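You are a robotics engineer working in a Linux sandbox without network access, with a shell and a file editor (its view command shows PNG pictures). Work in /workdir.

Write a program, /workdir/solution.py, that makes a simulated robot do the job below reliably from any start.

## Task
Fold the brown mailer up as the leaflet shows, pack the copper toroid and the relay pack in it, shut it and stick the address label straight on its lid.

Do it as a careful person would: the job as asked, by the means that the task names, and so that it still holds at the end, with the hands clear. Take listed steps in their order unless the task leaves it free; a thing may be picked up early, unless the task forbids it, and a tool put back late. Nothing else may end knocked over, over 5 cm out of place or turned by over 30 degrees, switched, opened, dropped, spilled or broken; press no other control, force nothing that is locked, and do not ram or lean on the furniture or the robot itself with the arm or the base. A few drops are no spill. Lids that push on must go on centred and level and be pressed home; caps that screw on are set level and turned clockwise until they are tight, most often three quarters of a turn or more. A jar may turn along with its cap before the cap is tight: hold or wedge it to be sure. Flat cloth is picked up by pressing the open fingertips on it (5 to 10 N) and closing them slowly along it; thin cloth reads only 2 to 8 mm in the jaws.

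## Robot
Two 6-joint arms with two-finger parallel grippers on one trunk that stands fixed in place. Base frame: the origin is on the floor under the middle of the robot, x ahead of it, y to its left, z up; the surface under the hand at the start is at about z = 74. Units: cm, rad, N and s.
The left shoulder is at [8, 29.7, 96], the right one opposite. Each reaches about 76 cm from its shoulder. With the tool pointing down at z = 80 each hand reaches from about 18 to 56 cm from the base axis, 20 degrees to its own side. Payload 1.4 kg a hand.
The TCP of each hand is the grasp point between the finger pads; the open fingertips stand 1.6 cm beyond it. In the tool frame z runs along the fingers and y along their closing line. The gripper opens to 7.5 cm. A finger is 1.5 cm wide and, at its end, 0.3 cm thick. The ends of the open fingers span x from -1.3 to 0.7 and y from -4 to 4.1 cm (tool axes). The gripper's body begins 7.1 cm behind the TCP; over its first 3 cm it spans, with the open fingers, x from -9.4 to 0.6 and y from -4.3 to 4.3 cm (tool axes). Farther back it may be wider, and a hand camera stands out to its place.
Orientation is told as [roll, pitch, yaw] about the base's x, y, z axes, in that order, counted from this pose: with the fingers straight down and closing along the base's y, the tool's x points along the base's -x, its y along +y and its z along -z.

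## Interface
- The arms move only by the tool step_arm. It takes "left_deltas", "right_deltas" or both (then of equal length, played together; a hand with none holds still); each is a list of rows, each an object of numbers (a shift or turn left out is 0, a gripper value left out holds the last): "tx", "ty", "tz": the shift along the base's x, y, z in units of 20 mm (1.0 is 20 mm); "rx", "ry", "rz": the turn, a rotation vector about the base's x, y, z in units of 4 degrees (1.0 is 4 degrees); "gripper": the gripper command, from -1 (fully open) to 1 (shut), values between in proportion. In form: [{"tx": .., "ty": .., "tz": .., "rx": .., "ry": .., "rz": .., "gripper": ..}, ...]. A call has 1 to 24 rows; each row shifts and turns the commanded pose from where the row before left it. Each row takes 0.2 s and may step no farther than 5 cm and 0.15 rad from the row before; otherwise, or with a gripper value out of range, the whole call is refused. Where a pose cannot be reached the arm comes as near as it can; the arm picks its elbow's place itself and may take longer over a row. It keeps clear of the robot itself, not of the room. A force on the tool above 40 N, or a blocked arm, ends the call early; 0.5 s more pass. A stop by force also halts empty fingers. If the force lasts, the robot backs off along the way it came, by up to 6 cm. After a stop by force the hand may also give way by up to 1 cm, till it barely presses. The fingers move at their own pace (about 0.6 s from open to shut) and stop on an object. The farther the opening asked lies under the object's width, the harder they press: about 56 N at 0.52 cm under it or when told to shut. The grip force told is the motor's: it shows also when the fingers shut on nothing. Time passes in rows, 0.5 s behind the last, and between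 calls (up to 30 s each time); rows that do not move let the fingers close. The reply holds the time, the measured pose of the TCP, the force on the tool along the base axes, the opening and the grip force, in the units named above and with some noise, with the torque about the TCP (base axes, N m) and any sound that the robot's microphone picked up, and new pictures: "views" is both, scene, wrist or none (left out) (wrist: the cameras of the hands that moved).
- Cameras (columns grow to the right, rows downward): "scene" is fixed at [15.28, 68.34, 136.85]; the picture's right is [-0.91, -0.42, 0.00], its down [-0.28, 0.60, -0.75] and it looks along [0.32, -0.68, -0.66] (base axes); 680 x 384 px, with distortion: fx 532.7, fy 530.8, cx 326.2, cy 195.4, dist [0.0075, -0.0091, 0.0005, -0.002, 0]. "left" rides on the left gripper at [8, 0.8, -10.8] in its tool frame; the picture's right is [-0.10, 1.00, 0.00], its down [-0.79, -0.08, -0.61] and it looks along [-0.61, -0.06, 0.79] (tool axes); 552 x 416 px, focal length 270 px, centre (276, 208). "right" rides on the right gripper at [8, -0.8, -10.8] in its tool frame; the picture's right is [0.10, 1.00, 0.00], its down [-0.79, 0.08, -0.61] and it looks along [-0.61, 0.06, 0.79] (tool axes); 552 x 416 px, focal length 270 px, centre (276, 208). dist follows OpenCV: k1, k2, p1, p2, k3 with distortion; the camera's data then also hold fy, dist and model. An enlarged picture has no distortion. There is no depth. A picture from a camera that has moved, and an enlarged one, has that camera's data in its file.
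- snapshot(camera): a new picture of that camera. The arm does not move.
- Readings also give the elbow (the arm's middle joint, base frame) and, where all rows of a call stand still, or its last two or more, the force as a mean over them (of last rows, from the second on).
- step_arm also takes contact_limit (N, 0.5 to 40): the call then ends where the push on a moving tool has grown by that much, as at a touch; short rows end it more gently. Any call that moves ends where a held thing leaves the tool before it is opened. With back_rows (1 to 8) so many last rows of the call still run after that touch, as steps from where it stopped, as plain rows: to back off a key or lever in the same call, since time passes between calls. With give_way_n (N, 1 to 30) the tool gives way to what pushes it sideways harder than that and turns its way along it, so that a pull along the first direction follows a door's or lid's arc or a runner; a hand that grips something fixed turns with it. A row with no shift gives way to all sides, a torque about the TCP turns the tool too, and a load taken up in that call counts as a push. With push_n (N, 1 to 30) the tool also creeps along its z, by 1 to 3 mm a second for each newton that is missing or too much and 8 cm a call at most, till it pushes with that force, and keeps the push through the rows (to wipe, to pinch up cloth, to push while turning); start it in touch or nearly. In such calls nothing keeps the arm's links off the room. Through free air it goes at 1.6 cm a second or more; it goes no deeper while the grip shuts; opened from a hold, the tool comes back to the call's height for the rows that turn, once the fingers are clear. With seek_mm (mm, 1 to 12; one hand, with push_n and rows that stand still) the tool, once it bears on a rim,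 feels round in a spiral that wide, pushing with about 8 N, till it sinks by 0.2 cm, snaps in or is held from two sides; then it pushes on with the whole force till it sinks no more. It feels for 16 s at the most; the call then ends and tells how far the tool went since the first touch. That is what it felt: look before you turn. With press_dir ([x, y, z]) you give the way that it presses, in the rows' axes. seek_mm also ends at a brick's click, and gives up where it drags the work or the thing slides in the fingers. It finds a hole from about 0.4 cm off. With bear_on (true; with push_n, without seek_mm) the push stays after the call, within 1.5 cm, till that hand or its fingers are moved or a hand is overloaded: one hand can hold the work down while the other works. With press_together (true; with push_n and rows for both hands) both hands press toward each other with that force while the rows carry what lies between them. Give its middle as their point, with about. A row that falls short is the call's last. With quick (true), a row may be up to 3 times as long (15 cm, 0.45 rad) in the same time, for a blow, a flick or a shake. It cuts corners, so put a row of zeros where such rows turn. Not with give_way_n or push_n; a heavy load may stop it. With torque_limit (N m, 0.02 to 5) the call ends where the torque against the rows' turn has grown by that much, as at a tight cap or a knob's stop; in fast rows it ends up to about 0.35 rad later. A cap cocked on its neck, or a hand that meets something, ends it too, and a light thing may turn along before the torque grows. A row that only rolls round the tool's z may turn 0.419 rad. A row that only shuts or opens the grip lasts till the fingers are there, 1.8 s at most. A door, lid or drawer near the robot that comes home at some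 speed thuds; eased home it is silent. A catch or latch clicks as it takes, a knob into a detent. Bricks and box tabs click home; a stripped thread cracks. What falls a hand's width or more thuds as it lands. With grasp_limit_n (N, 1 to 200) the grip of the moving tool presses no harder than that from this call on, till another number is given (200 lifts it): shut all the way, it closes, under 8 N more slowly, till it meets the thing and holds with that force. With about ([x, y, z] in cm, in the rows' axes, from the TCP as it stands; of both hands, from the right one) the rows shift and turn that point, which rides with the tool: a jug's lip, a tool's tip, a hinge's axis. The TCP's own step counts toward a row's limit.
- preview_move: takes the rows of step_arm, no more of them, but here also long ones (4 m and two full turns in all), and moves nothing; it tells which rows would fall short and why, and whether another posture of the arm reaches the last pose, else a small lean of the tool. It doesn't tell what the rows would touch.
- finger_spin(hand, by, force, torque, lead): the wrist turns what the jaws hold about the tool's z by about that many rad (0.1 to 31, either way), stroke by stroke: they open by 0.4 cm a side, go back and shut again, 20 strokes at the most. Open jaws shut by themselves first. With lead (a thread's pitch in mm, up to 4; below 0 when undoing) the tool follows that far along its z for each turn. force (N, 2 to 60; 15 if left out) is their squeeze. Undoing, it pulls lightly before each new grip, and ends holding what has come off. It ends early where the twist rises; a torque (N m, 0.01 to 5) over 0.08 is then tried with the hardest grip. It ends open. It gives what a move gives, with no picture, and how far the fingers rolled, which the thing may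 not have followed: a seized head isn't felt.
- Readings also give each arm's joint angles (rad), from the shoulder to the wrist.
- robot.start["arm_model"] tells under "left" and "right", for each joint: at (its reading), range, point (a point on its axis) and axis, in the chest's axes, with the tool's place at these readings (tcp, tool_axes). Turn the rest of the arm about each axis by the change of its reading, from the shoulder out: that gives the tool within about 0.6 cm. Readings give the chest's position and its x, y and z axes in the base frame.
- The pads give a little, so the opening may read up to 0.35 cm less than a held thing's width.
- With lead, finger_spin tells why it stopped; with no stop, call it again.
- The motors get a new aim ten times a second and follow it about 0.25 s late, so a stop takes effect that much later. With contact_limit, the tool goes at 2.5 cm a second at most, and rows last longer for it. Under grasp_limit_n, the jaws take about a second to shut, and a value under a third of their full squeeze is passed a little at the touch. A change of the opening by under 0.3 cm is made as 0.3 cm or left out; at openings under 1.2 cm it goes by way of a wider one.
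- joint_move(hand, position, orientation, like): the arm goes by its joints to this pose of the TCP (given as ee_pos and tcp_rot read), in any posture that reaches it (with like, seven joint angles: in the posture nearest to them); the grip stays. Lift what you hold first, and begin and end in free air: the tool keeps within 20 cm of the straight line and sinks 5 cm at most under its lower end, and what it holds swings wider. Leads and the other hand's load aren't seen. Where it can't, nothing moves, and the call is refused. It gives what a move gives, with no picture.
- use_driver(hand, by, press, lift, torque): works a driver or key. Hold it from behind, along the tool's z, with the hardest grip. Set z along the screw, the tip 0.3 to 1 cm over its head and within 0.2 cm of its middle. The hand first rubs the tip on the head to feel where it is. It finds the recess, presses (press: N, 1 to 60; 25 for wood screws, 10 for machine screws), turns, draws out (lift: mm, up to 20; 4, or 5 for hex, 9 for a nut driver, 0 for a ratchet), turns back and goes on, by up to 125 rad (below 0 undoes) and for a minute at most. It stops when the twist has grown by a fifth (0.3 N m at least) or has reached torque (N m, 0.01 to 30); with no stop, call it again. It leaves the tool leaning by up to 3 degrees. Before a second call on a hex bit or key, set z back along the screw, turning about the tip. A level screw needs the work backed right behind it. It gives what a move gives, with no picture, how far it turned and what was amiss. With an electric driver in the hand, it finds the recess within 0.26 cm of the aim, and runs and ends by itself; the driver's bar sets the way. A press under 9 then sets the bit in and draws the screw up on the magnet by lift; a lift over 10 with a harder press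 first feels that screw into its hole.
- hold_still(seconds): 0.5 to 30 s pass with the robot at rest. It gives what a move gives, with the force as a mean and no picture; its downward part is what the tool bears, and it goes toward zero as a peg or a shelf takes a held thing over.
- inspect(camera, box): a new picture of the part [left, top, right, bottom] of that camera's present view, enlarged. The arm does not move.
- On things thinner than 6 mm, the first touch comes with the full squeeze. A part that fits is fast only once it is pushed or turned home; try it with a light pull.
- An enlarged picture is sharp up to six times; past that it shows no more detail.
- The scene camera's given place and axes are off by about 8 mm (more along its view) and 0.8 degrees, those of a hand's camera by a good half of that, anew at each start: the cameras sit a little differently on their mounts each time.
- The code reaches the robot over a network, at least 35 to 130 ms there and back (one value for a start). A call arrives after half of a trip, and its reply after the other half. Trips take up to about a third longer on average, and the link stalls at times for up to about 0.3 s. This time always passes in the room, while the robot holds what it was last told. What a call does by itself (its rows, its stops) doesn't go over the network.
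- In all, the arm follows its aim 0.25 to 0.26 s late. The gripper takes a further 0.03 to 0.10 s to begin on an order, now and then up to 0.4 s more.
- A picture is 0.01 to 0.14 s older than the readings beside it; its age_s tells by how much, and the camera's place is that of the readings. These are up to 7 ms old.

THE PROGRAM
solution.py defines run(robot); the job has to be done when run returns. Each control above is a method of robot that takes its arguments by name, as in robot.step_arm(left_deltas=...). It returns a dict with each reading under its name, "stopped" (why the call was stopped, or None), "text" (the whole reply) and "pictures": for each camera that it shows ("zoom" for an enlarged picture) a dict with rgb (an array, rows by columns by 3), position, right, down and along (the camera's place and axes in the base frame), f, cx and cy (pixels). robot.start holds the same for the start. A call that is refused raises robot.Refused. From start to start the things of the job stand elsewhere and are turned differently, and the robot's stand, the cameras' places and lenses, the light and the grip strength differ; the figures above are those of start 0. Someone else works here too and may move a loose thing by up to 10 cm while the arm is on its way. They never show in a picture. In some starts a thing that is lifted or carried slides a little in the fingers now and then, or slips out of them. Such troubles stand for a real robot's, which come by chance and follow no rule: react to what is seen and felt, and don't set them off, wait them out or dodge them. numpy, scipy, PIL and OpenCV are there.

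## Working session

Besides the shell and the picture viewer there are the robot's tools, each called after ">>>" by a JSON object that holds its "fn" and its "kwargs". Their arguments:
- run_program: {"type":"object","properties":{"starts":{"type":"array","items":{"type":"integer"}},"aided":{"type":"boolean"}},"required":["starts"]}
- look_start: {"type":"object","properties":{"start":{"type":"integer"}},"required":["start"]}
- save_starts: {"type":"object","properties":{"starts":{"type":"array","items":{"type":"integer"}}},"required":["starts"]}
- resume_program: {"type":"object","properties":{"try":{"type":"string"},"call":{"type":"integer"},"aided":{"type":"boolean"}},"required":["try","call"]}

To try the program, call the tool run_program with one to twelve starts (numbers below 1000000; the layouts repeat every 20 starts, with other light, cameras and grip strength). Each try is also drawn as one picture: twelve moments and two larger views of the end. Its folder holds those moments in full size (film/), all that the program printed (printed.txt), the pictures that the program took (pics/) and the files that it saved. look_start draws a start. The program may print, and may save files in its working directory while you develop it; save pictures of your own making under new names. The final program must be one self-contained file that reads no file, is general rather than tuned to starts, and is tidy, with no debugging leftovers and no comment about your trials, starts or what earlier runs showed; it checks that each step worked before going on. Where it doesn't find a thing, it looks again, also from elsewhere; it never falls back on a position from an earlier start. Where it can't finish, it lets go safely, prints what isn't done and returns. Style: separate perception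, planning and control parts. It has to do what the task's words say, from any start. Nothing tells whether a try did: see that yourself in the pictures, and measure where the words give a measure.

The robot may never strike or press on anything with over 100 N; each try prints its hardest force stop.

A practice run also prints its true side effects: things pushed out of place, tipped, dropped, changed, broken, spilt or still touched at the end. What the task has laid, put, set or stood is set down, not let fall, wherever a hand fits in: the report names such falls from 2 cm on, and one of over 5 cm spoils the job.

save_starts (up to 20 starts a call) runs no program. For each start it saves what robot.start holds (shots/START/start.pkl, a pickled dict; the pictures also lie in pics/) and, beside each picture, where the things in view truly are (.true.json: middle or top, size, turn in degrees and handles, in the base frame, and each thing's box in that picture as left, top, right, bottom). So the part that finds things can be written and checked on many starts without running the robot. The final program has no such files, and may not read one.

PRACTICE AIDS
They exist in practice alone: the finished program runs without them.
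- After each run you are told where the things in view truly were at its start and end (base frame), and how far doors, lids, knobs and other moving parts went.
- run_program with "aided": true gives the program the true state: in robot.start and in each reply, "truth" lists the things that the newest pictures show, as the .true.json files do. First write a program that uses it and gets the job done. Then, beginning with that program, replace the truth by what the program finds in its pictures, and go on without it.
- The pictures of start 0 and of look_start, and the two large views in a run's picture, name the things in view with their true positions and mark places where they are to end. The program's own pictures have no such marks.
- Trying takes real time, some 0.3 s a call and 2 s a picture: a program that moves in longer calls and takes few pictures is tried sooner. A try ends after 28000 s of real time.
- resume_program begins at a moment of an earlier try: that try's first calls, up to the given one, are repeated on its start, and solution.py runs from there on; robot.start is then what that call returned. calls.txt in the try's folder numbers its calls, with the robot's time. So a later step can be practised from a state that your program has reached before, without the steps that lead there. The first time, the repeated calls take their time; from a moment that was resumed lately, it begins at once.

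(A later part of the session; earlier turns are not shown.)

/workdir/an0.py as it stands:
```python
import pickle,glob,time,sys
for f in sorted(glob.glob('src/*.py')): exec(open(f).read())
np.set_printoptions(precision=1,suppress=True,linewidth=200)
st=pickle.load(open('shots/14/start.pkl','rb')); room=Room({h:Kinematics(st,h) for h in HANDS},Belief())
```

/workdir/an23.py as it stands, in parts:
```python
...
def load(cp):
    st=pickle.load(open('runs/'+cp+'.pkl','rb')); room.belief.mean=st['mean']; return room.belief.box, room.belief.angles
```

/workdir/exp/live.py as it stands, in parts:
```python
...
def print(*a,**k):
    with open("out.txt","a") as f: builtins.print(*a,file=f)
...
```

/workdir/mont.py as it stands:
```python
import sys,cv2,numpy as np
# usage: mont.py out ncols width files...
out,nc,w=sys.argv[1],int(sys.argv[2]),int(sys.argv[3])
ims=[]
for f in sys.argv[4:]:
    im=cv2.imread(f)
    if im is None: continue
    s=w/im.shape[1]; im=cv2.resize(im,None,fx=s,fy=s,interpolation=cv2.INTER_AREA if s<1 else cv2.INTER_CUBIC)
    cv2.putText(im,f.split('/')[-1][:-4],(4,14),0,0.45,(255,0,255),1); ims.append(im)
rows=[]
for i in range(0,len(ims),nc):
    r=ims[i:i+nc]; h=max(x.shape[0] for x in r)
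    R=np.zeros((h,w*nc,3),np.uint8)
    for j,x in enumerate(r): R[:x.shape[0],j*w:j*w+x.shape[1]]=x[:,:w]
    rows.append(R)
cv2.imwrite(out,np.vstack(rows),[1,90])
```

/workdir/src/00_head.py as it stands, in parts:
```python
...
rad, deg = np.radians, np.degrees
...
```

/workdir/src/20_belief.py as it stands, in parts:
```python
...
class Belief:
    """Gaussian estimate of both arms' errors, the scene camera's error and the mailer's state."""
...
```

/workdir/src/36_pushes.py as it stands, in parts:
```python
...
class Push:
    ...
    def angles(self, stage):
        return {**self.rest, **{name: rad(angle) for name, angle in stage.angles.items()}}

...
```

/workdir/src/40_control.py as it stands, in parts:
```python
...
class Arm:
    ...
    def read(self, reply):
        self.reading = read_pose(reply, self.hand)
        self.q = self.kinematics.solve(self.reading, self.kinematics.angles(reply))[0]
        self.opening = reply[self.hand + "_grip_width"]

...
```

```bash
cd /workdir && ls -dt runs/* | head -24 | tr '\n' ' '; for r in runs/13[678]*; do echo; echo $r; head -3 $r/out.txt; tail -3 $r/out.txt | cut -c1-200; done
```

```text
runs/139_start179 runs/139_start161 runs/139_start169 runs/139_start164 runs/139_start165 runs/139_start162 runs/139_start172 runs/139_start163 runs/139_start170 runs/139_start168 runs/139_start166 runs/139_start160 runs/138_start49 runs/138_start127 runs/138_start79 runs/138_start72 runs/138_start76 runs/138_start123 runs/138_start137 runs/138_start125 runs/138_start134 runs/138_start121 runs/138_start62 runs/138_start131 
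runs/136_start121
  survey[18] box [ 36.2  -9.7 124.4] err [0.2 0.1 0.4] 
   edge 20.5 label [ 37.5 -48.  -88. ] [('relay pack', array([47.5, 29.2, 97.1])), ('copper toroid', array([37.4,  8.6,  0. ]))]
  look[20] box [ 36.   -9.6 124.4] err [0.  0.2 0.4] 
  side[60] tip [-0.13 -1.61  0.29] w 0.03 f [2.5, -6.8, -6.6] m [0.34, -0.01, 0.15] L [36.9, -48.6, 81.9] -89.0 0 [81.5, 82.3] F [42.6, -48.4, 77.7] -89.0 
  side[62] tip [-0.17 -1.59  0.28] w 0.03 f [1.4, -8.3, -5.9] m [0.3, 0.0, 0.13] L [36.9, -48.6, 81.9] -89.0 0 [81.5, 82.3] F [42.6, -48.4, 77.7] -89.0 
  up[64] tip [-0.35 -3.07  0.54] w 0.03 f [12.5, -4.3, -14.4] m [0.01, 0.11, -0.04] L [35.4, -48.4, 82.0] -90.0 0 [81.5, 82.4] F [41.1, -48.4, 77.7] -90.0 

runs/136_start123
  survey[16] box [ 33.9  -6.9 -91.9] err [0.8 0.3 1.1] 
   edge 25.6 label [  44.5  -41.5 -124. ] [('relay pack', array([61. , 20.5,  0.3])), ('copper toroid', array([50.4,  8.3,  0. ]))]
  look[18] box [ 33.5  -6.7 -91.7] err [0.4 0.5 1.3] 
  side[64] tip [ 0.31 -1.85  0.46] w 0.00 f [-1.4, 9.6, 6.3] m [-0.01, 0.06, -0.21] L [42.9, -42.1, 81.9] -123.0 0 [81.5, 82.3] F [47.6, -45.3, 77.7] -123.0 
  side[66] tip [ 0.34 -1.84  0.43] w 0.00 f [-1.7, 10.7, 5.6] m [-0.05, 0.11, -0.2] L [42.9, -42.1, 81.9] -123.0 0 [81.5, 82.3] F [47.6, -45.3, 77.7] -123.0 
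  up[68] tip [ 0.17 -3.1   0.67] w 0.00 f [9.9, -5.5, -14.2] m [-0.06, 0.1, -0.16] L [41.8, -41.4, 82.0] -123.0 0 [81.5, 82.4] F [46.6, -44.6, 77.7] -123.0 

runs/136_start124
  survey[19] box [ 28.3   1.9 -68.6] err [0.3 0.2 0.4] 
   edge 18.5 label [ 46.5 -28.  -72. ] [('relay pack', array([40. , 42.7, -8.3])), ('copper toroid', array([41.4, 26.7,  0. ]))]
  look[21] box [ 27.9   2.1 -68.5] err [-0.1  0.4  0.5] 
  side[69] tip [-0.36 -1.62  0.25] w 0.03 f [2.8, -6.2, -6.7] m [0.11, 0.09, 0.24] L [45.9, -28.7, 81.9] -71.0 0 [81.5, 82.3] F [51.3, -26.8, 77.7] -71.0 
  side[71] tip [-0.38 -1.61  0.23] w 0.03 f [2.6, -6.5, -3.3] m [0.05, 0.14, 0.19] L [45.9, -28.6, 81.9] -72.0 0 [81.5, 82.3] F [51.3, -26.8, 77.7] -71.0 
  up[73] tip [-0.25 -3.29  0.43] w 0.03 f [12.5, 3.7, -15.5] m [-0.11, 0.01, -0.1] L [44.3, -29.2, 82.0] -72.0 0 [81.5, 82.4] F [49.7, -27.4, 77.7] -72.0 

runs/136_start125
  survey[20] box [ 43.5   6.6 -84.5] err [0.6 0.  0.5] 
   edge 20.5 label [  48.5  -33.  -100. ] [('relay pack', array([59.8, 34.9, 99.6])), ('copper toroid', array([47. , 35.8,  0. ]))]
  look[22] box [ 43.7   6.6 -84.6] err [0.8 0.  0.4] 
  side[62] tip [ 0.14 -1.85  0.55] w 0.03 f [-2.2, 7.2, 1.0] m [-0.01, 0.07, -0.23] L [47.5, -33.1, 81.9] -98.0 0 [81.5, 82.3] F [53.2, -33.9, 77.7] -98.0 
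  side[64] tip [ 0.2  -1.83  0.53] w 0.03 f [-4.2, 8.6, 7.9] m [0.03, 0.14, -0.22] L [47.5, -33.1, 81.9] -98.0 0 [81.5, 82.3] F [53.2, -33.9, 77.7] -98.0 
  up[66] tip [-0.14 -3.34  0.72] w 0.03 f [11.9, -4.0, -12.9] m [0.02, 0.17, 0.23] L [46.1, -32.8, 82.0] -98.0 0 [81.5, 82.4] F [51.7, -33.6, 77.7] -98.0 

runs/136_start126
  survey[16] box [  40.6  -18.7 -122.2] err [ 0.1 -0.1 -0.2] 
   edge 25.0 label [ 59.5 -41.  -88. ] [('relay pack', array([51.4, 12.3,  4.1])), ('copper toroid', array([39.8, 15.6,  0. ]))]
  look[18] box [  40.5  -18.8 -122.3] err [ 0.  -0.2 -0.3] 
  side[58] tip [ 0.08 -1.66  0.35] w 0.04 f [-10.8, 7.4, 6.1] m [0.08, -0.05, -0.2] L [59.4, -41.1, 81.9] -88.0 0 [81.5, 82.3] F [65.0, -40.8, 77.7] -88.0 
  side[60] tip [ 0.15 -1.63  0.3 ] w 0.04 f [-12.3, 6.7, 7.0] m [0.22, 0.0, -0.06] L [59.4, -41.1, 81.9] -88.0 0 [81.5, 82.4] F [65.0, -40.8, 77.7] -88.0 
  up[62] tip [-0.27 -2.99  2.27] w 0.04 f [5.0, -1.3, -6.3] m [0.05, -0.11, -0.01] L [57.8, -41.1, 83.4] -90.0 13 [82.6, 84.2] F [65.0, -40.8, 77.7] -88.0 

runs/136_start127
  survey[18] box [ 37.5 -15.1  32.9] err [ 0.6 -0.2 -0.1] 
   edge 17.5 label [  41.5  -36.  -112. ] [('relay pack', array([43.2, 23.9, 19.3])), ('copper toroid', array([32.3, 25.6,  0. ]))]
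  look[20] box [ 37.2 -14.8  33.2] err [0.3 0.1 0.2] 
  side[62] tip [-0.05 -1.45  0.24] w 0.03 f [-1.0, 8.1, -3.9] m [0.0, -0.09, 0.02] L [40.9, -35.9, 81.9] -113.0 0 [81.5, 82.3] F [46.2, -38.1, 77.7] -113.0 
  side[64] tip [-0.02 -1.41  0.26] w 0.03 f [-1.9, 12.7, -2.8] m [-0.08, 0.02, -0.1] L [40.9, -35.9, 81.9] -113.0 0 [81.5, 82.3] F [46.2, -38.1, 77.7] -113.0 
  up[66] tip [-0.15 -2.77  0.49] w 0.03 f [10.7, -3.1, -15.0] m [-0.22, 0.05, -0.03] L [39.7, -35.3, 82.0] -112.0 0 [81.5, 82.5] F [45.0, -37.4, 77.7] -112.0 

runs/136_start131
  survey[21] box [ 21.1  -0.1 -95.1] err [-0.5 -0.3 -1.1] 
   edge 17.0 label [ 43.  -40.5 -52. ] [('relay pack', array([43.5, 31.2, 78.3])), ('copper toroid', array([52.7, 13.3,  0. ]))]
  look[23] box [ 20.9   0.1 -95.1] err [-0.7 -0.1 -1.1] 
    raise Trouble("a hand was stopped")
<run_path>.Trouble: a hand was stopped


runs/136_start133
  survey[26] box [ 27.9  -6.4 -87.5] err [ 0.8 -0.1 -0.5] 
   edge 21.0 label [ 43.5 -32.5 -72. ] [('relay pack', array([50.9,  7.9, 81.7])), ('copper toroid', array([37. , 21.3,  0. ]))]
  look[28] box [ 27.8  -6.3 -87.5] err [ 0.7  0.  -0.5] 
  side[76] tip [-0.26 -1.74  0.08] w 0.00 f [-0.9, -7.7, 3.8] m [0.16, 0.11, 0.31] L [43.1, -32.5, 81.9] -77.0 0 [81.5, 82.3] F [48.6, -31.2, 77.7] -77.0 
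  side[78] tip [-0.27 -1.72  0.08] w 0.00 f [0.0, -9.2, 1.7] m [0.15, 0.12, 0.32] L [43.1, -32.5, 81.9] -77.0 0 [81.5, 82.3] F [48.6, -31.2, 77.7] -77.0 
  up[80] tip [-0.19 -3.47  0.32] w 0.00 f [12.0, 4.5, -13.9] m [-0.11, 0.15, -0.07] L [41.3, -32.9, 82.0] -77.0 0 [81.5, 82.4] F [46.9, -31.6, 77.7] -77.0 

runs/136_start135
  survey[18] box [ 35.5 -10.9 -90.6] err [1.  0.1 0.4] 
   edge 21.0 label [ 55.5 -35.5 -56. ] [('relay pack', array([47.7, 23.8, 27.8])), ('copper toroid', array([56.5,  6.3,  0. ]))]
  look[20] box [ 35.  -10.7 -90.6] err [0.5 0.3 0.4] 
  side[66] tip [ 0.13 -1.5   0.34] w 0.03 f [8.9, -5.0, -6.8] m [0.19, 0.09, 0.0] L [54.0, -36.1, 81.9] -58.0 0 [81.5, 82.3] F [58.8, -33.1, 77.7] -58.0 
  side[68] tip [ 0.07 -1.5   0.35] w 0.03 f [10.5, -5.3, -5.9] m [0.27, 0.15, 0.1] L [54.0, -36.1, 81.9] -59.0 0 [81.5, 82.3] F [58.8, -33.1, 77.7] -59.0 
  up[70] tip [ 0.03 -2.05  0.51] w 0.03 f [15.5, 1.9, -12.4] m [0.02, 0.12, -0.28] L [53.5, -36.2, 82.0] -60.0 0 [81.5, 82.4] F [58.5, -33.3, 77.7] -60.0 

runs/136_start137
  survey[18] box [ 32.3   3.1 -98.8] err [0.2 0.1 0.2] 
   edge 25.5 label [  38.  -37. -108.] [('relay pack', array([ 38.7,  34.5, -46.8])), ('copper toroid', array([61.1, 12.4,  0. ]))]
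  look[20] box [ 31.8   3.2 -98.6] err [-0.3  0.2  0.4] 
  side[67] tip [ 1.61 -1.59  0.26] w 0.03 f [-0.1, 3.2, 2.0] m [-0.01, -0.03, -0.04] L [37.5, -38.9, 81.7] -109.0 15 [81.0, 82.4] F [43.5, -38.9, 77.7] -107.0 
  side[69] tip [ 2.26 -1.68  0.27] w 0.03 f [1.2, 2.3, 4.1] m [0.02, 0.04, -0.05] L [37.3, -39.5, 81.8] -109.0 15 [81.0, 82.5] F [43.5, -38.9, 77.7] -107.0 
  up[71] tip [ 0.21 -3.17  2.37] w 0.03 f [4.8, -1.4, -6.3] m [0.06, -0.02, 0.11] L [36.4, -37.2, 83.9] -110.0 11 [83.3, 84.4] F [43.5, -38.9, 77.7] -107.0 

runs/137_start121
  survey[18] box [ 36.2  -9.7 124.4] err [0.2 0.1 0.4] 
   edge 20.5 label [ 37.5 -48.5 -88. ] [('relay pack', array([47.5, 29.1, 96. ])), ('copper toroid', array([37.4,  8.5,  0. ]))]
  look[20] box [ 36.   -9.6 124.5] err [0.  0.2 0.5] 
  turnz-16[86] tip [-0.21 -1.51 -0.32] rot [ -0.  -3. -15.] w 0.10 f [  2. -10.   4.] m [-0.06 -0.45  0.55] L [35.9, -48.2, 81.9] -92.0 0 [81.5, 82.3] F [41.5, -48.5, 77.7] -92.0
  zero[88] tip [-0.47 -1.38 -0.26] rot [-1.  1.  0.] w 0.03 f [-6. -7.  1.] m [-0.03 -0.26 -0.19] L [35.9, -48.2, 81.9] -92.0 0 [81.5, 82.4] F [41.5, -48.5, 77.7] -92.0
  up[90] tip [-0.75 -3.52 -0.09] rot [-5.  1. -1.] w 0.05 f [  3.   8. -16.] m [-0.06  0.06  0.02] L [33.9, -47.9, 82.0] -94.0 0 [81.5, 82.5] F [39.5, -48.3, 77.7] -94.0

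runs/137_start125
  survey[20] box [ 43.6   6.6 -84.5] err [0.7 0.  0.5] 
   edge 20.5 label [ 48.5 -33.5 -96. ] [('relay pack', array([59.9, 34.9, 99.8])), ('copper toroid', array([47. , 35.8,  0. ]))]
  look[22] box [ 43.8   6.6 -84.6] err [0.9 0.  0.4] 
  turny+15[79] tip [-0.07 -1.71  0.53] rot [ 1. 14.  0.] w 0.00 f [-1.  1. -4.] m [-0.12 -0.12 -0.02] L [47.4, -33.1, 82.1] -100.0 20 [80.8, 83.4] F [53.1, -33.9, 77.7] -98.0
RELEASED
  up[81] tip [ 0.21 -3.08  2.2 ] rot [-0.  1. -1.] w 0.00 f [ 2.  3. -8.] m [0.1  0.17 0.07] L [45.9, -33.3, 82.9] -101.0 28 [81.6, 84.2] F [53.1, -33.9, 77.7] -98.0

runs/137_start126
  survey[16] box [  40.5  -18.7 -122.3] err [ 0.  -0.1 -0.3] 
   edge 25.0 label [ 59.5 -41.  -88. ] [('relay pack', array([51.4, 12.3,  3. ])), ('copper toroid', array([39.8, 15.6,  0. ]))]
  look[18] box [  40.5  -18.7 -122.3] err [ 0.  -0.1 -0.3] 
    raise Trouble(f"out of the {self.hand} arm's reach")
<run_path>.Trouble: out of the right arm's reach


runs/137_start133
  survey[26] box [ 27.9  -6.5 -87.5] err [ 0.8 -0.2 -0.5] 
   edge 21.0 label [ 44.  -32.5 -72. ] [('relay pack', array([50.9,  7.9, 81.7])), ('copper toroid', array([37. , 21.3,  0. ]))]
  look[28] box [ 27.8  -6.3 -87.5] err [ 0.7  0.  -0.5] 
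  turny+15[70] tip [-0.19 -1.71  0.3 ] rot [-0. 15.  0.] w 0.00 f [-2. -1.  4.] m [ 0.01 -0.12 -0.02] L [43.0, -32.5, 82.1] -80.0 16 [81.1, 83.1] F [48.6, -31.2, 77.7] -77.0
RELEASED
  up[72] tip [-0.38 -3.15  2.69] rot [1. 1. 1.] w 0.00 f [ 2.  2. -6.] m [0.13 0.09 0.04] L [41.5, -32.7, 83.8] -79.0 24 [82.6, 84.9] F [48.6, -31.2, 77.7] -77.0

runs/138_start121
  survey[18] box [ 36.2  -9.7 124.4] err [0.2 0.1 0.4] 
   edge 20.5 side -69.5 label [ 37.5 -48.  -88. ] [('relay pack', array([47.5, 29.2, 95.9])), ('copper toroid', array([37.5,  8.5,  0. ]))]
  look[20] box [ 36.1  -9.6 124.5] err [0.1 0.2 0.5] 
    raise Trouble("a move fell short")
<run_path>.Trouble: a move fell short


runs/138_start123
  survey[16] box [ 33.9  -6.9 -91.9] err [0.8 0.3 1.1] 
   edge 25.6 side -68.0 label [  44.5  -41.5 -124. ] [('relay pack', array([61.3, 20.6,  1.2])), ('copper toroid', array([50.4,  8.3,  0. ]))]
  look[18] box [ 33.5  -6.7 -91.7] err [0.4 0.5 1.3] 
  look[80] box [ 33.5  -6.  -91.6] err [0.4 0.9 1.4] 
  on[81] tip [-5.99  0.06 10.83] w 0.00 f [ 4. 10. -1.] m -0.14 L [47.7, -7.7, 74.4] -91.0 0 [74.3, 74.5] F None None None
RESULT [0.  0.1 0.7] {'name': 'address label', 'centre': [47.7, -7.7, 74.4], 'size': [8.0, 5.2, 0.0], 'yaw': -91.0, 'tilt': 0, 'foot_top_z': [74.3, 74.5]}

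runs/138_start125
  survey[20] box [ 43.6   6.5 -84.5] err [ 0.7 -0.1  0.5] 
   edge 20.5 side -63.0 label [ 48.5 -33.5 -96. ] [('relay pack', array([59.9, 34.9, 99.2])), ('copper toroid', array([47. , 35.8,  0. ]))]
  look[22] box [ 43.8   6.6 -84.6] err [0.9 0.  0.4] 
  look[78] box [ 43.2   6.  -84.9] err [ 0.3 -0.6  0.1] 
  on[79] tip [-6.05 -1.4  11.04] w 0.00 f [ 0. -0. -5.] m -0.08 L [57.1, 9.4, 74.3] -89.0 0 [74.3, 74.4] F None None None
RESULT [-1.5 -0.2  0.8] {'name': 'address label', 'centre': [57.1, 9.4, 74.3], 'size': [8.0, 5.2, 0.0], 'yaw': -89.0, 'tilt': 0, 'foot_top_z': [74.3, 74.4]}

runs/138_start127
  survey[18] box [ 37.6 -15.   33. ] err [ 0.7 -0.1  0. ] 
   edge 17.5 side -68.5 label [  41.5  -36.  -112. ] [('relay pack', array([43.3, 23.9, 19.2])), ('copper toroid', array([32.3, 25.5,  0. ]))]
  look[20] box [ 37.3 -14.8  33.2] err [0.4 0.1 0.2] 
    raise Trouble("a move fell short")
<run_path>.Trouble: a move fell short


runs/138_start131
  survey[21] box [ 21.1  -0.1 -95.2] err [-0.5 -0.3 -1.2] 
   edge 17.0 side -64.0 label [ 43.  -40.5 -52. ] [('relay pack', array([43.5, 31.2, 78.3])), ('copper toroid', array([52.7, 13.3,  0. ]))]
  look[23] box [ 20.9   0.1 -95.2] err [-0.7 -0.1 -1.2] 
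    raise Trouble("the label is not where it was")
<run_path>.Trouble: the label is not where it was


runs/138_start134
  survey[16] box [ 38.5   2.6 -84.6] err [0.3 0.2 0.4] 
   edge 25.5 side -58.0 label [  58.5  -29.  -108. ] [('relay pack', array([32.8, 27.4, 57.9])), ('copper toroid', array([48.8, 26.6,  0. ]))]
  look[18] box [ 38.2   2.7 -84.6] err [0.  0.3 0.4] 
  look[81] box [ 37.9   2.6 -84.9] err [-0.3 -0.1  0.1] 
  on[82] tip [-5.78 -0.27 11.12] w 0.00 f [ 1.  6. -1.] m -0.04 L [52.9, 3.1, 74.3] -91.0 0 [74.3, 74.4] F None None None
RESULT [ 0.9  0.3 -0.7] {'name': 'address label', 'centre': [52.9, 3.1, 74.3], 'size': [8.0, 5.2, 0.0], 'yaw': -91.0, 'tilt': 0, 'foot_top_z': [74.3, 74.4]}

runs/138_start137
  survey[18] box [ 32.3   3.1 -98.8] err [0.2 0.1 0.2] 
   edge 25.5 side -63.0 label [  38.  -37. -108.] [('relay pack', array([ 38.7,  34.5, 133.1])), ('copper toroid', array([61.2, 12.5,  0. ]))]
  look[20] box [ 31.8   3.2 -98.6] err [-0.3  0.2  0.4] 
  look[80] box [ 31.7   3.3 -98.6] err [-0.4  0.   0.4] 
  on[81] tip [-4.4  -0.07 11.77] w 0.00 f [ 2.  2. -3.] m -0.02 L [50.8, 1.1, 74.4] -38.0 0 [74.3, 74.5] F [43.5, -38.9, 77.7] -107.0 0
RESULT [-1.8 -0.2  2.5] {'name': 'address label', 'centre': [50.8, 1.1, 74.4], 'size': [8.0, 5.2, 0.0], 'yaw': -38.0, 'tilt': 0, 'foot_top_z': [74.3, 74.5]}

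runs/138_start49
  survey[28] box [ 26.1  -1.3 -96.9] err [-0.2  0.   0.1] 
   edge 18.0 side -63.5 label [ 42.5 -36.  -92. ] [('relay pack', array([35.6, 34.3, 16.9])), ('copper toroid', array([36.2, 23.2,  0. ]))]
  look[30] box [ 26.2  -1.2 -97.1] err [-0.1  0.1 -0.1] 
  look[110] box [ 26.   -1.5 -96.9] err [-0.5 -0.3 -0.9] 
  on[111] tip [-4.39  0.01 11.97] w 0.00 f [ 6.  6. -1.] m -0.11 L [41.5, -3.4, 74.3] -69.0 0 [74.3, 74.4] F [47.3, -36.5, 77.7] -97.0 0
RESULT [ 0.8  0.3 -0.3] {'name': 'address label', 'centre': [41.5, -3.4, 74.3], 'size': [8.0, 5.2, 0.0], 'yaw': -69.0, 'tilt': 0, 'foot_top_z': [74.3, 74.4]}

runs/138_start62
  survey[20] box [46.4  7.4 89.2] err [0.8 0.4 0.2] 
   edge 18.5 side -63.0 label [ 28.  -36.5 -96. ] [('relay pack', array([ 52.4,  35.2, 173.5])), ('copper toroid', array([29.2, 28. ,  0. ]))]
  look[22] box [46.5  7.5 89.2] err [0.9 0.5 0.2] 
  look[71] box [46.5  7.4 89.4] err [0.9 0.4 0.4] 
  label left None [26.3, -37.4, 81.5] -91.0 0
no label

runs/138_start72
  survey[19] box [ 23.7  -9.1 -88.2] err [0.1 0.  0.8] 
   edge 18.0 side -78.0 label [  33.   -43.5 -108. ] [('relay pack', array([50.1, 13.2, 26.7])), ('copper toroid', array([42. , 17.4,  0. ]))]
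  look[21] box [ 23.2  -9.  -87.8] err [-0.4  0.1  1.2] 
  look[81] box [ 23.3  -9.1 -87.4] err [-0.4  0.   0.6] 
  on[82] tip [-3.96  0.19 12.2 ] w 0.00 f [ 5. -0. -2.] m -0.03 L [39.5, -9.4, 74.4] -40.0 0 [74.3, 74.5] F [37.8, -45.4, 77.7] -109.0 0
RESULT [1.5 0.2 0.3] {'name': 'address label', 'centre': [39.5, -9.4, 74.4], 'size': [8.0, 5.2, 0.0], 'yaw': -40.0, 'tilt': 0, 'foot_top_z': [74.3, 74.5]}

runs/138_start76
   [1] head pan, tilt: [-0.15, 1.171]
   [4] head pan, tilt: [-0.15, 1.171]
   [7] head pan, tilt: [-0.15, 1.171]
   [67] head pan, tilt: [-0.15, 1.171]
  label left None [38.3, -5.5, 78.4] -60.0 8
no label

runs/138_start79
  survey[25] box [ 29.9  -0.6 -69.5] err [-0.4  0.  -0.5] 
   edge 16.0 side -63.0 label [ 34. -40. -48.] [('relay pack', array([41. , 26.2, 33.9])), ('copper toroid', array([32.6, 25.7,  0. ]))]
  look[27] box [ 29.3  -0.5 -69.4] err [-1.   0.1 -0.4] 
  look[92] box [ 29.1  -0.8 -69.3] err [-1.2 -0.2 -0.3] 
  on[93] tip [-4.26  0.41 11.78] w 0.00 f [ 6.  3. -1.] m 0.04 L [42.6, 5.2, 74.3] -40.0 0 [74.3, 74.4] F [38.8, -36.8, 77.7] -53.0 0
RESULT [-1.3 -0.3 -0.4] {'name': 'address label', 'centre': [42.6, 5.2, 74.3], 'size': [8.0, 5.2, 0.0], 'yaw': -40.0, 'tilt': 0, 'foot_top_z': [74.3, 74.4]}
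```

```bash
cd /workdir && sed -n '/TASK back/,/TASK right back ear/p' runs/139_start164/out.txt | cut -c1-220 | head -70
```

```text
TASK back call 118 t 230 real 366 cpu 55
  move [  31.9    0.1 -114. ] -> [ 30.  -3. -92.]
  look[122] box [  31.9    0.1 -114. ] err [0.2 0.5 1. ] rfe=0/3
     held[123] l tip [-4.5 -4.6  2.8] w 0.24 f [-4.8, 3.1, 9.9]  
  obs[132] box [ 30.5  -3.  -91.5] err [0.1 0.4 0.5] front=77/76 lfe=0/2 ro=0/2 rfe=0/3
  look[135] box [ 30.6  -3.  -91.5] err [0.2 0.4 0.5] lfe=0/2 rfe=0/4
   [136] left hand out of reach, approached as far as the arm can: row 16 (row 16: the arm would meet the robot's body;
back: a move fell short
     trouble: front=75 ['fold_back', 'tilt_base', 'take_hold', 'take_down', 'play', 'play', 'play_rows', '<lambda>', '_', 'send']
  obs[147] box [ 30.8  -3.3 -91.7] err [0.2 0.4 1.3] front=77/76 lfe=0/2 ri=0/-2 rfe=0/3
TASK back call 147 t 285 real 437 cpu 67
  look[151] box [ 30.8  -3.3 -91.7] err [0.2 0.4 1.3] lfe=0/2 rfe=0/4
   [152] left hand out of reach, approached as far as the arm can: row 16 (row 16: the arm would meet the robot's body;
back: a move fell short
     trouble: front=76 ['fold_back', 'tilt_base', 'take_hold', 'take_down', 'play', 'play', 'play_rows', '<lambda>', '_', 'send']
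  obs[163] box [ 31.   -3.3 -91.6] err [0.2 0.4 1.4] front=77/76 lfe=0/2 rbe=0/3 rfe=0/3
TASK back call 163 t 315 real 474 cpu 74
  move [ 31.   -3.3 -91.6] -> [ 30.   6. -92.]
  look[167] box [ 31.   -3.3 -91.7] err [0.2 0.4 1.3] rbe=0/3 rfe=0/3
     slid[169] l tip [-24.9  -1.9   0.4] w 0.00 f [-9.0, -2.1, 10.1] lags [1.3 1.4 0.8 1.7] right [-8.  -3.4 10.6] 
     slid[170] l tip [-26.4  -1.1   0.4] w 0.00 f [-5.6, -3.1, 9.0] lags [0.4 0.  0.2 0.5] right [-4.5 -5.4  9. ] 
  obs[175] box [ 29.8   4.2 -91.2] err [0.  0.5 0.8] front=77/75 rfe=0/3
  move [ 29.8   4.2 -91.2] -> [ 30.   3. -83.]
  look[178] box [ 29.8   4.2 -91.2] err [0.  0.5 0.8] rfe=0/3
     slid[180] l tip [-16.1  -0.9   0.4] w 0.00 f [8.0, 1.5, 5.6] lags [-0.9 -0.1  1.  -0.2] right [-8.2  0.4  9.2] 
     slid[181] l tip [-16.1  -1.6   0.5] w 0.00 f [6.6, -0.4, 5.9] lags [-0.2 -0.1  1.  -0.2] right [-6.5  0.1  9.9] 
     slid[182] l tip [-15.8  -1.9   0.4] w 0.00 f [-0.3, 2.8, 3.4] lags [ 0.1  0.1 -0.5 -0.1] right [-5.1  1.5  1.4] 
  obs[187] box [ 30.2   3.3 -84. ] err [0.1 0.5 1. ] front=77/76 rfe=0/3
  look[189] box [ 30.2   3.3 -84. ] err [0.1 0.5 1. ] rfe=0/3
     held[191] r tip [ 3.  -4.2  3.7] w 0.24 f [-3.1, -1.0, 12.4]  
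  look[194] box [ 30.6   3.4 -84.3] err [-0.2  0.5  0.7] front=86/89 rfe=0/3
     held[195] l tip [-6.6  6.6 -0. ] w 0.00 f [-2.0, -2.6, 22.3]  
     tilted[199] r tip [2.9 2.  9.2] w 0.24 f [-13.0, -0.7, 0.8]  front=94 back=48 lo=3
  look[210] box [ 30.5   4.3 -84.1] err [-0.2  1.3  0.9] front=86/89 rfe=0/3
     held[211] l tip [-13.7  -3.3   0.2] w 0.00 f [-0.7, -0.2, 21.3]  
     handed[211] l tip [-13.7  -3.3   0.2] w 0.00 f [-0.7, -0.2, 21.3]  front=86 back=21
  look[217] box [ 30.6   3.8 -84.6] err [-0.1  0.7  0.4] 
     at[219] r tip [ 5.8 20.1  6.4] w 0.00 f [9.4, 1.9, -4.1] angles [27.   8.1  1.8] lag [-0.2  0.3 -0.2] more [-0.3  0.3 -0.3] 
     at[221] r tip [ 5.5 12.3 15.2] w 0.00 f [5.7, -0.2, -2.3] angles [62.   8.1  1.8] lag [ 0.1  0.  -0.4] more [-0.4  1.1 -0.5] 
     at[222] r tip [ 5.9  1.7 16. ] w 0.00 f [8.5, 1.1, 0.3] angles [97.   8.1  1.8] lag [-0.3 -0.1  0.3] more [-0.7  1.  -0.2] 
     at[223] r tip [ 5.7 -6.9 11.5] w 0.00 f [5.6, 0.2, -1.6] angles [132.    8.1   1.8] lag [-0.1 -0.3  0.1] more [-0.8  0.7 -0.1] 
     pushed[223] r tip [ 5.7 -6.9 11.5] w 0.00 f [5.6, 0.2, -1.6]  
  obs[230] box [ 31.3   3.6 -84.3] err [0.3 0.5 0.7] TILT 21 front=77/81 lo=0/-4 li=0/-2 rbe=0/-2 rfe=0/3
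TASK back call 230 t 506 real 798 cpu 128
  look[233] box [ 31.3   3.6 -84.3] err [0.3 0.5 0.7] TILT 21 front=77/82!! back=20/-13!! lid=0/15!! lo=0/-4 ro=0/-3 rbe=0/-2 rfe=0/2
     held[235] l tip [-5.4 -6.5  1.7] w 0.22 f [-4.7, 0.6, 4.8]  
  look[236] box [ 31.3   3.6 -84.3] err [ 1.5 -1.4 -0.3] TILT 4 front=92/89 back=21/-13!! lid=0/15!! lo=0/-4 ro=3/-3!! rbe=1/-2
back: the mailer is not where it was
     trouble: front=92 back=21 ro=3 ['fold_back', 'tilt_base', 'take_hold', '<lambda>', '_', 'look']
  obs[246] box [ 31.    4.8 -81.6] err [0.2 0.5 1.4] TILT 19 front=78/92!! lo=0/-3 lt=0/4 ro=0/-3 rt=0/3 rbe=1/-2
TASK back call 246 t 553 real 881 cpu 150
  look[250] box [ 30.9   4.8 -81.6] err [0.1 0.5 1.4] TILT 19 front=78/92!! back=19/-8!! lid=0/9!! lo=0/-3 lt=0/4 ro=0/-3 rt=0/5!! rbe=1/-2
     held[251] l tip [-6.4 -5.7  1.6] w 0.22 f [6.3, -0.3, -0.2]  
  look[252] box [ 30.9   4.8 -81.6] err [ 1.4 -1.7  0.4] TILT 5 back=20/-8!! lid=0/9!! lo=0/-3 lt=0/4 ro=3/-3!! rt=1/5 rbe=1/-2
back: the mailer is not where it was
     trouble: front=90 back=20 ro=3 ['fold_back', 'tilt_base', 'take_hold', '<lambda>', '_', 'look']
  obs[262] box [ 29.9   7.  -80.7] err [0.1 0.5 1.3] TILT 18 front=78/93!! lo=0/-5!! lt=0/6!! ro=0/-4!! rt=1/7!! rbe=0/-3
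TASK back call 262 t 594 real 946 cpu 168
  move [ 29.9   7.  -80.7] -> [ 30.  -3. -92.]
  look[266] box [ 29.9   7.  -80.7] err [0.1 0.5 1.3] TILT 18 front=78/93!! back=18/-7!! lid=0/7!! lo=0/-4 lt=0/6!! lfe=0/-3 ro=0/-4!!
     held[267] l tip [-6.7 -5.7  1.6] w 0.19 f [5.1, -0.9, 0.2]  
  obs[274] box [ 29.7  -2.9 -92.4] err [0.3 0.5 0.6] TILT 19 front=72/93!! lo=0/-6!! lt=0/8!! li=0/3 ro=1/-4!! rt=1/8!!
  look[277] box [ 29.7  -2.9 -92.4] err [0.3 0.5 0.6] TILT 19 front=72/93!! back=19/-8!! lid=0/9!! lo=0/-6!! lt=0/8!! ro=1/-5!! rt=1/9!!
     held[278] l tip [-5.4 -5.4  1.7] w 0.22 f [4.8, 1.1, 0.5]  
  look[279] box [ 29.7  -2.9 -92.4] err [ 0.8 -1.8 -1.4] TILT 4 back=19/-8!! lid=0/9!! lo=0/-6!! lt=0/8!! ro=3/-5!! rt=1/9!! ri=0/2
back: the mailer is not where it was
     trouble: front=91 ro=3 back=19 ['fold_back', 'tilt_base', 'take_hold', '<lambda>', '_', 'look']
  obs[289] box [ 29.4  -0.9 -90.6] err [0.3 0.4 1.4] TILT 19 front=78/88!! lo=0/-7!! lt=0/8!! li=0/4 ro=0/-6!! rt=1/9!!
TASK back call 289 t 671 real 1052 cpu 206
  look[293] box [ 29.4  -0.9 -90.6] err [0.3 0.4 1.4] TILT 19 front=78/88!! back=19/-9!! lid=0/10!! lo=0/-7!! lt=0/8!! ro=0/-7!! rt=1/10!!
```

```bash
cd /workdir && ls runs/139_start164/s2[01]* runs/139_start164/s230*; sed -n '/^21[0-9] /p;/^22[0-4] /p' runs/139_start164/log.txt | cut -c1-170; python3 mont.py v/a.jpg 2 700 runs/139_start164/s211_handed.jpg runs/139_start164/s217_look_right.jpg runs/139_start164/s230_obs_left.jpg runs/139_start164/s230_obs_scene.jpg
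```

```text
runs/139_start164/s200_tilted.jpg
runs/139_start164/s210_look_left.jpg
runs/139_start164/s212_handed.jpg
runs/139_start164/s217_look_right.jpg
runs/139_start164/s230_obs_left.jpg
runs/139_start164/s230_obs_right.jpg
runs/139_start164/s230_obs_scene.jpg
211 461.2 l8 [25.79, 18.07, 75.63] w0.00 f[-0.7, -0.2, 21.3] | [26.32, -2.03, 78.12] w0.24 f[1.5, -2.7, 13.8]
213 462.7 r4 [25.72, 18.08, 75.62] w0.00 f[0.8, -2.7, 21.4] | [25.81, -1.79, 78.35] w5.05 f[0.1, -1.8, -2.6]
214 466.0 r13 [25.64, 18.13, 75.59] w0.00 f[0.0, -2.3, 20.1] | [25.94, -7.16, 81.81] w5.05 f[0.6, 2.6, -4.1]
215 471.8 r24 [25.63, 18.14, 75.58] w0.00 f[-0.1, -1.2, 19.6] | [50.83, -4.37, 81.62] w0.00 f[0.8, 1.2, 2.9]
216 473.4 r5 [25.63, 18.14, 75.58] w0.00 f[-0.2, -1.3, 21.3] | [50.69, -4.51, 77.26] w0.00 f[-1.9, 0.4, 4.2]
218 475.6 r7 [25.63, 18.14, 75.58] w0.00 f[0.4, -2.3, 20.1] | [52.83, -2.14, 74.79] w0.00 f[-7.6, -3.6, 3.6]
219 478.1 r9 [25.62, 18.14, 75.58] w0.00 f[0.3, -1.6, 21.2] | [50.97, -2.02, 81.31] w0.00 f[9.4, 1.9, -4.1]
220 483.4 r23 [25.61, 18.15, 75.58] w0.00 f[-0.2, -2.2, 20.2] | [42.82, -2.66, 89.61] w0.00 f[9.1, 1.2, -0.7]
221 484.4 r2 [25.61, 18.15, 75.58] w0.00 f[1.5, -1.9, 20.7] | [43.41, -2.41, 90.15] w0.00 f[5.7, -0.2, -2.3]
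222 487.9 r14 [25.61, 18.15, 75.58] w0.00 f[-0.4, -1.1, 20.6] | [33.08, -3.62, 90.98] w0.00 f[8.5, 1.1, 0.3]
223 491.9 r16 [25.61, 18.15, 75.59] w0.00 f[0.6, -1.8, 21.0] | [24.48, -4.29, 86.37] w0.00 f[5.6, 0.2, -1.6]
224 496.8 r21 [25.6, 18.15, 75.59] w0.00 f[-0.7, -1.3, 20.5] | [42.26, -2.7, 90.43] w0.00 f[-8.1, -0.9, -0.2][ WARN:0@0.017] global loadsave.cpp:275 findDecoder imread_('runs/139_start164/s211_handed.jpg'): can't open/read file: check file path/integrity
```

View /workdir/v/a.jpg

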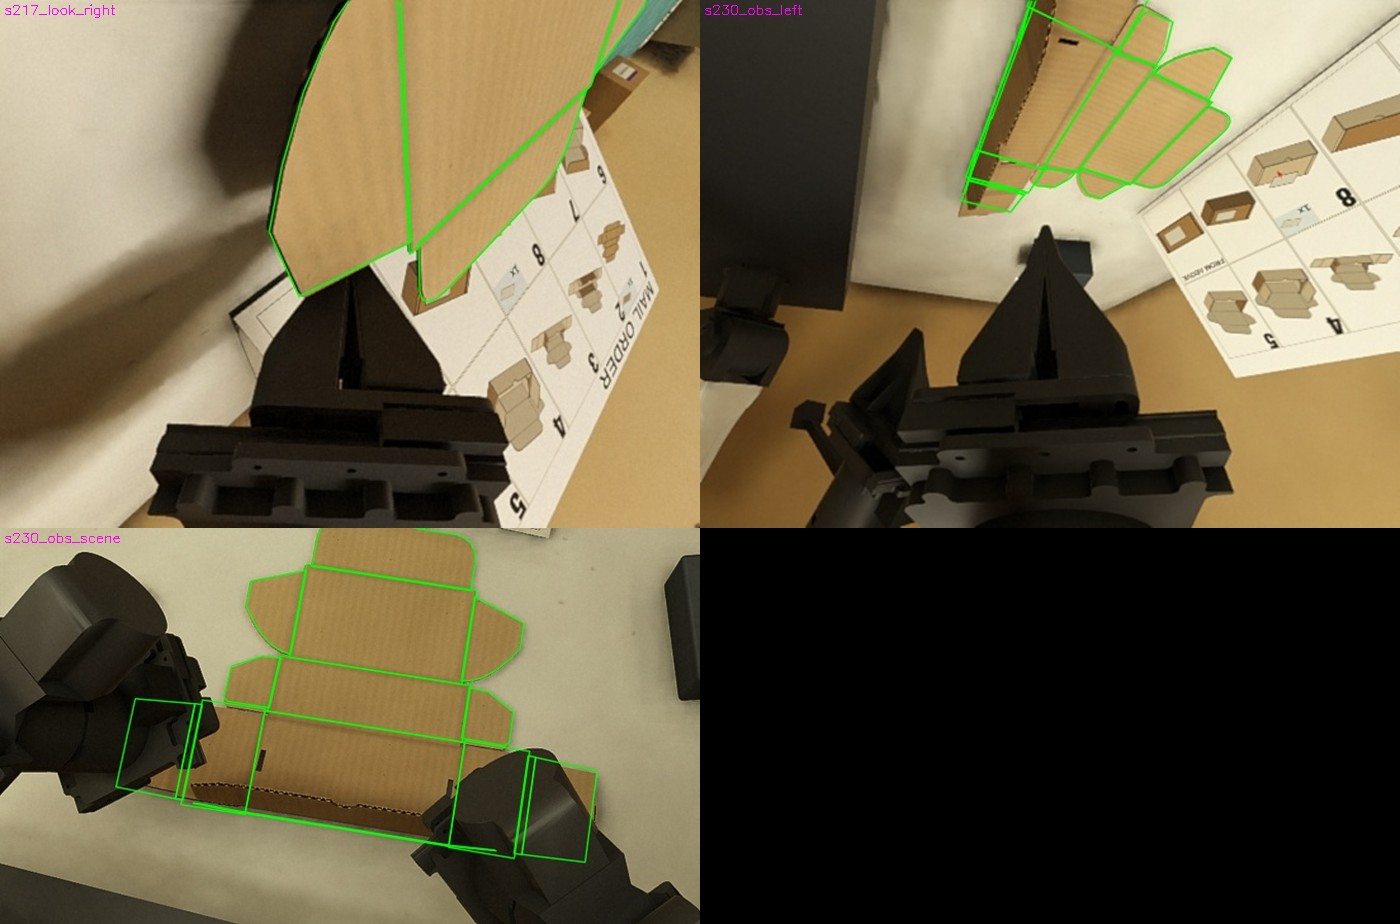

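```bash
cd /workdir && cat an25.py | head -20; cat an33.py; cat > an89.py <<'E'
exec(open('an25.py').read())
import glob,re
for d in sorted(glob.glob('runs/139_*')+glob.glob('runs/135_*')):
    t=open(d+'/out.txt').read()
    for m in re.finditer(r'handed\[(\d+)\].*',t):
        n=int(m[1]); ks=sorted(glob.glob(d+'/k*_*.pkl')); nx=[k for k in ks if int(k.split('/k')[1][:3])>n][:2]
        if len(nx)<2: continue
        bs=[]
        for k in nx:
            s=pickle.load(open(k,'rb')); B=Belief(); B.mean,B.cov=s['mean'],s['cov']; bs.append((k.split('/k')[1],round(deg(B.angles['back']),1),round(deg(B.angles['lid']),1)))
        o=re.search(r'obs\[.*',t[m.end():])
        print(d[5:],n,re.findall(r'back=\d+',m[0]),bs[0],'->',re.findall(r'TILT \d+|back=\S+',o[0]) if o else None)
E
python3 an89.py
```

```text
exec(open('an0.py').read())
def pics_of(path):
    D=pickle.load(open(path,'rb')); out=[]
    for d in D['pics']:
        p=Picture.__new__(Picture); p.__dict__.update(d); p.smooth=cv2.GaussianBlur(p.rgb.astype(np.float32),(0,0),0.7)+4; p.warmth=1-p.smooth[...,2]/p.smooth[...,0]; p.__dict__.setdefault('sleeves',np.zeros((0,3))); out.append(p)
    B=Belief(); B.mean,B.cov=D['mean'].copy(),D['cov'].copy()
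    return out,B,D['truth']
exec(open('an25.py').read())
np.set_printoptions(precision=2,suppress=True,linewidth=200)
F=lambda f:None if f is None else np.r_[f[:2,3],deg(yaw_of(f))].round(1)
def state(tr,n):
    st=pickle.load(open('runs/%s/cp%03d.pkl'%(tr,n),'rb')); B=Belief(); B.mean,B.cov=st['mean'],st['cov']
    R=Room({h:Kinematics(st['start'],h) for h in HANDS},B); tb=Table.__new__(Table); tb.__dict__.update(st['table']); tb.__dict__.setdefault('side',min(-58,st['label'][1,3]-24)); R.things['table']=tb; R.things['feeder']=feeder_block(st['label'])
    places={i:st['places'][i.name] for i in ITEMS if i.name in st['places']}
    for i,f in places.items(): R.things[i.name]=i.block(f)
    return st,R,B,places
if 0:
  for tr,n in (('119_start25',51),('119_start34',50),('119_start37',42)):
    st,R,B,places=state(tr,n)
    for h in HANDS:
        a=st['arms'][h]; print(tr,h,'mount',a['mount'][:3,3]-a['nominal_mount'][:3,3],B.mean[B.part[h]][:22])
135_start121 220 ['back=21'] ('227_look.pkl', np.float64(20.8), np.float64(0.1)) -> []
135_start123 173 ['back=18'] ('180_look.pkl', np.float64(18.3), np.float64(0.3)) -> []
135_start124 261 ['back=22'] ('269_look.pkl', np.float64(21.9), np.float64(0.0)) -> []
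135_start125 162 ['back=21'] ('168_look.pkl', np.float64(21.3), np.float64(0.4)) -> []
135_start126 223 ['back=20'] ('230_look.pkl', np.float64(20.5), np.float64(-0.3)) -> []
135_start127 239 ['back=22'] ('247_look.pkl', np.float64(22.4), np.float64(0.1)) -> []
135_start131 253 ['back=20'] ('260_look.pkl', np.float64(20.9), np.float64(-0.2)) -> []
135_start133 202 ['back=22'] ('210_look.pkl', np.float64(22.1), np.float64(0.2)) -> []
135_start135 150 ['back=21'] ('157_look.pkl', np.float64(20.5), np.float64(0.4)) -> []
135_start137 219 ['back=21'] ('227_look.pkl', np.float64(20.6), np.float64(0.3)) -> []
135_start154 157 ['back=21'] ('165_look.pkl', np.float64(21.1), np.float64(0.7)) -> []
139_start161 195 ['back=21'] ('201_look.pkl', np.float64(20.6), np.float64(-0.0)) -> []
139_start162 226 ['back=21'] ('232_look.pkl', np.float64(21.8), np.float64(0.5)) -> []
139_start163 139 ['back=17'] ('146_look.pkl', np.float64(17.6), np.float64(-0.2)) -> []
139_start164 211 ['back=21'] ('217_look.pkl', np.float64(20.5), np.float64(-0.0)) -> ['TILT 21']
139_start164 329 ['back=31'] ('336_look.pkl', np.float64(26.7), np.float64(10.1)) -> ['back=67/66']
139_start165 182 ['back=17'] ('188_look.pkl', np.float64(17.0), np.float64(0.2)) -> []
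139_start166 324 ['back=13'] ('329_look.pkl', np.float64(13.3), np.float64(-0.1)) -> ['TILT 13', 'back=12/-2!!']
139_start168 145 ['back=20'] ('153_look.pkl', np.float64(19.6), np.float64(0.2)) -> []
139_start169 207 ['back=21'] ('214_look.pkl', np.float64(21.4), np.float64(0.4)) -> []
139_start170 211 ['back=3'] ('219_look.pkl', np.float64(23.2), np.float64(-1.8)) -> ['TILT 9']
139_start170 256 ['back=29'] ('262_look.pkl', np.float64(27.0), np.float64(4.7)) -> []
139_start172 177 ['back=20'] ('183_look.pkl', np.float64(20.3), np.float64(-0.4)) -> []
139_start179 271 ['back=3'] ('279_look.pkl', np.float64(22.2), np.float64(0.1)) -> ['TILT 8']
139_start179 371 ['back=27'] ('379_look.pkl', np.float64(28.3), np.float64(0.7)) -> []
```

```bash
cd /workdir && sed -n '/TASK back/,/TASK right back ear/p' runs/139_start170/out.txt | cut -c1-150 | head -16; python3 mont.py v/a.jpg 2 640 $(ls runs/139_start170/s*_tilted.jpg | head -1) $(ls runs/139_start170/s*_handed.jpg | head -1) runs/139_start170/s219_look_*.jpg $(ls runs/139_start179/s*_handed.jpg | head -1)
```

```text
TASK back call 173 t 301 real 372 cpu 38
  move [ 36.1  -7.3 -97.7] -> [ 37.5   0.  -92. ]
  look[176] box [ 36.1  -7.3 -97.7] err [-1.3  0.5 -0.7] 
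     held[177] l tip [-4.5 -4.6  2.7] w 0.23 f [-3.2, 2.6, 10.4]  
  obs[186] box [ 37.3  -0.5 -93.7] err [-1.3  0.7 -0.7] front=80/80 lo=0/4 ro=0/3 ri=0/-4
  look[190] box [ 37.3  -0.5 -93.7] err [-1.3  0.7 -0.7] lo=0/3 ro=0/3
     held[192] r tip [ 2.7 -4.8  3.8] w 0.26 f [-2.8, 0.9, 9.1]  
  look[194] box [ 37.6  -0.7 -94.2] err [-1.2  0.6 -0.2] lo=0/3 ro=0/2
     held[195] l tip [-6.4  5.5  0.1] w 0.00 f [3.5, -0.5, 19.6]  
     tilted[199] r tip [2.6 2.3 9.5] w 0.26 f [-9.4, 0.4, 0.9]  front=92 lo=3 back=51
  look[210] box [ 37.5  -0.7 -94.5] err [-1.3  0.7 -0.5] back=3/23!! lo=0/3
     held[211] l tip [-12.   -2.9   0.1] w 0.00 f [0.4, -2.0, 21.6]  
     handed[211] l tip [-12.   -2.9   0.1] w 0.00 f [0.4, -2.0, 21.6]  front=87 back=3
  look[219] box [ 37.6  -0.7 -91.6] err [-1.1  0.7  2.4] lo=0/3 lt=0/-1 lbe=0/3
     at[221] r tip [ 5.7 19.6  6.8] w 0.00 f [13.5, 1.9, -3.3] angles [27.   8.1  1.8] lag [-0.1  0.4 -0.1] more [-0.1  0.5 -0.1] 
     at[222] r tip [ 5.6 11.8 14.8] w 0.00 f [9.6, 1.8, -1.5] angles [62.   8.1  1.8] lag [-0.   0.4 -0. ] more [-0.1  1.  -0.1] 
```

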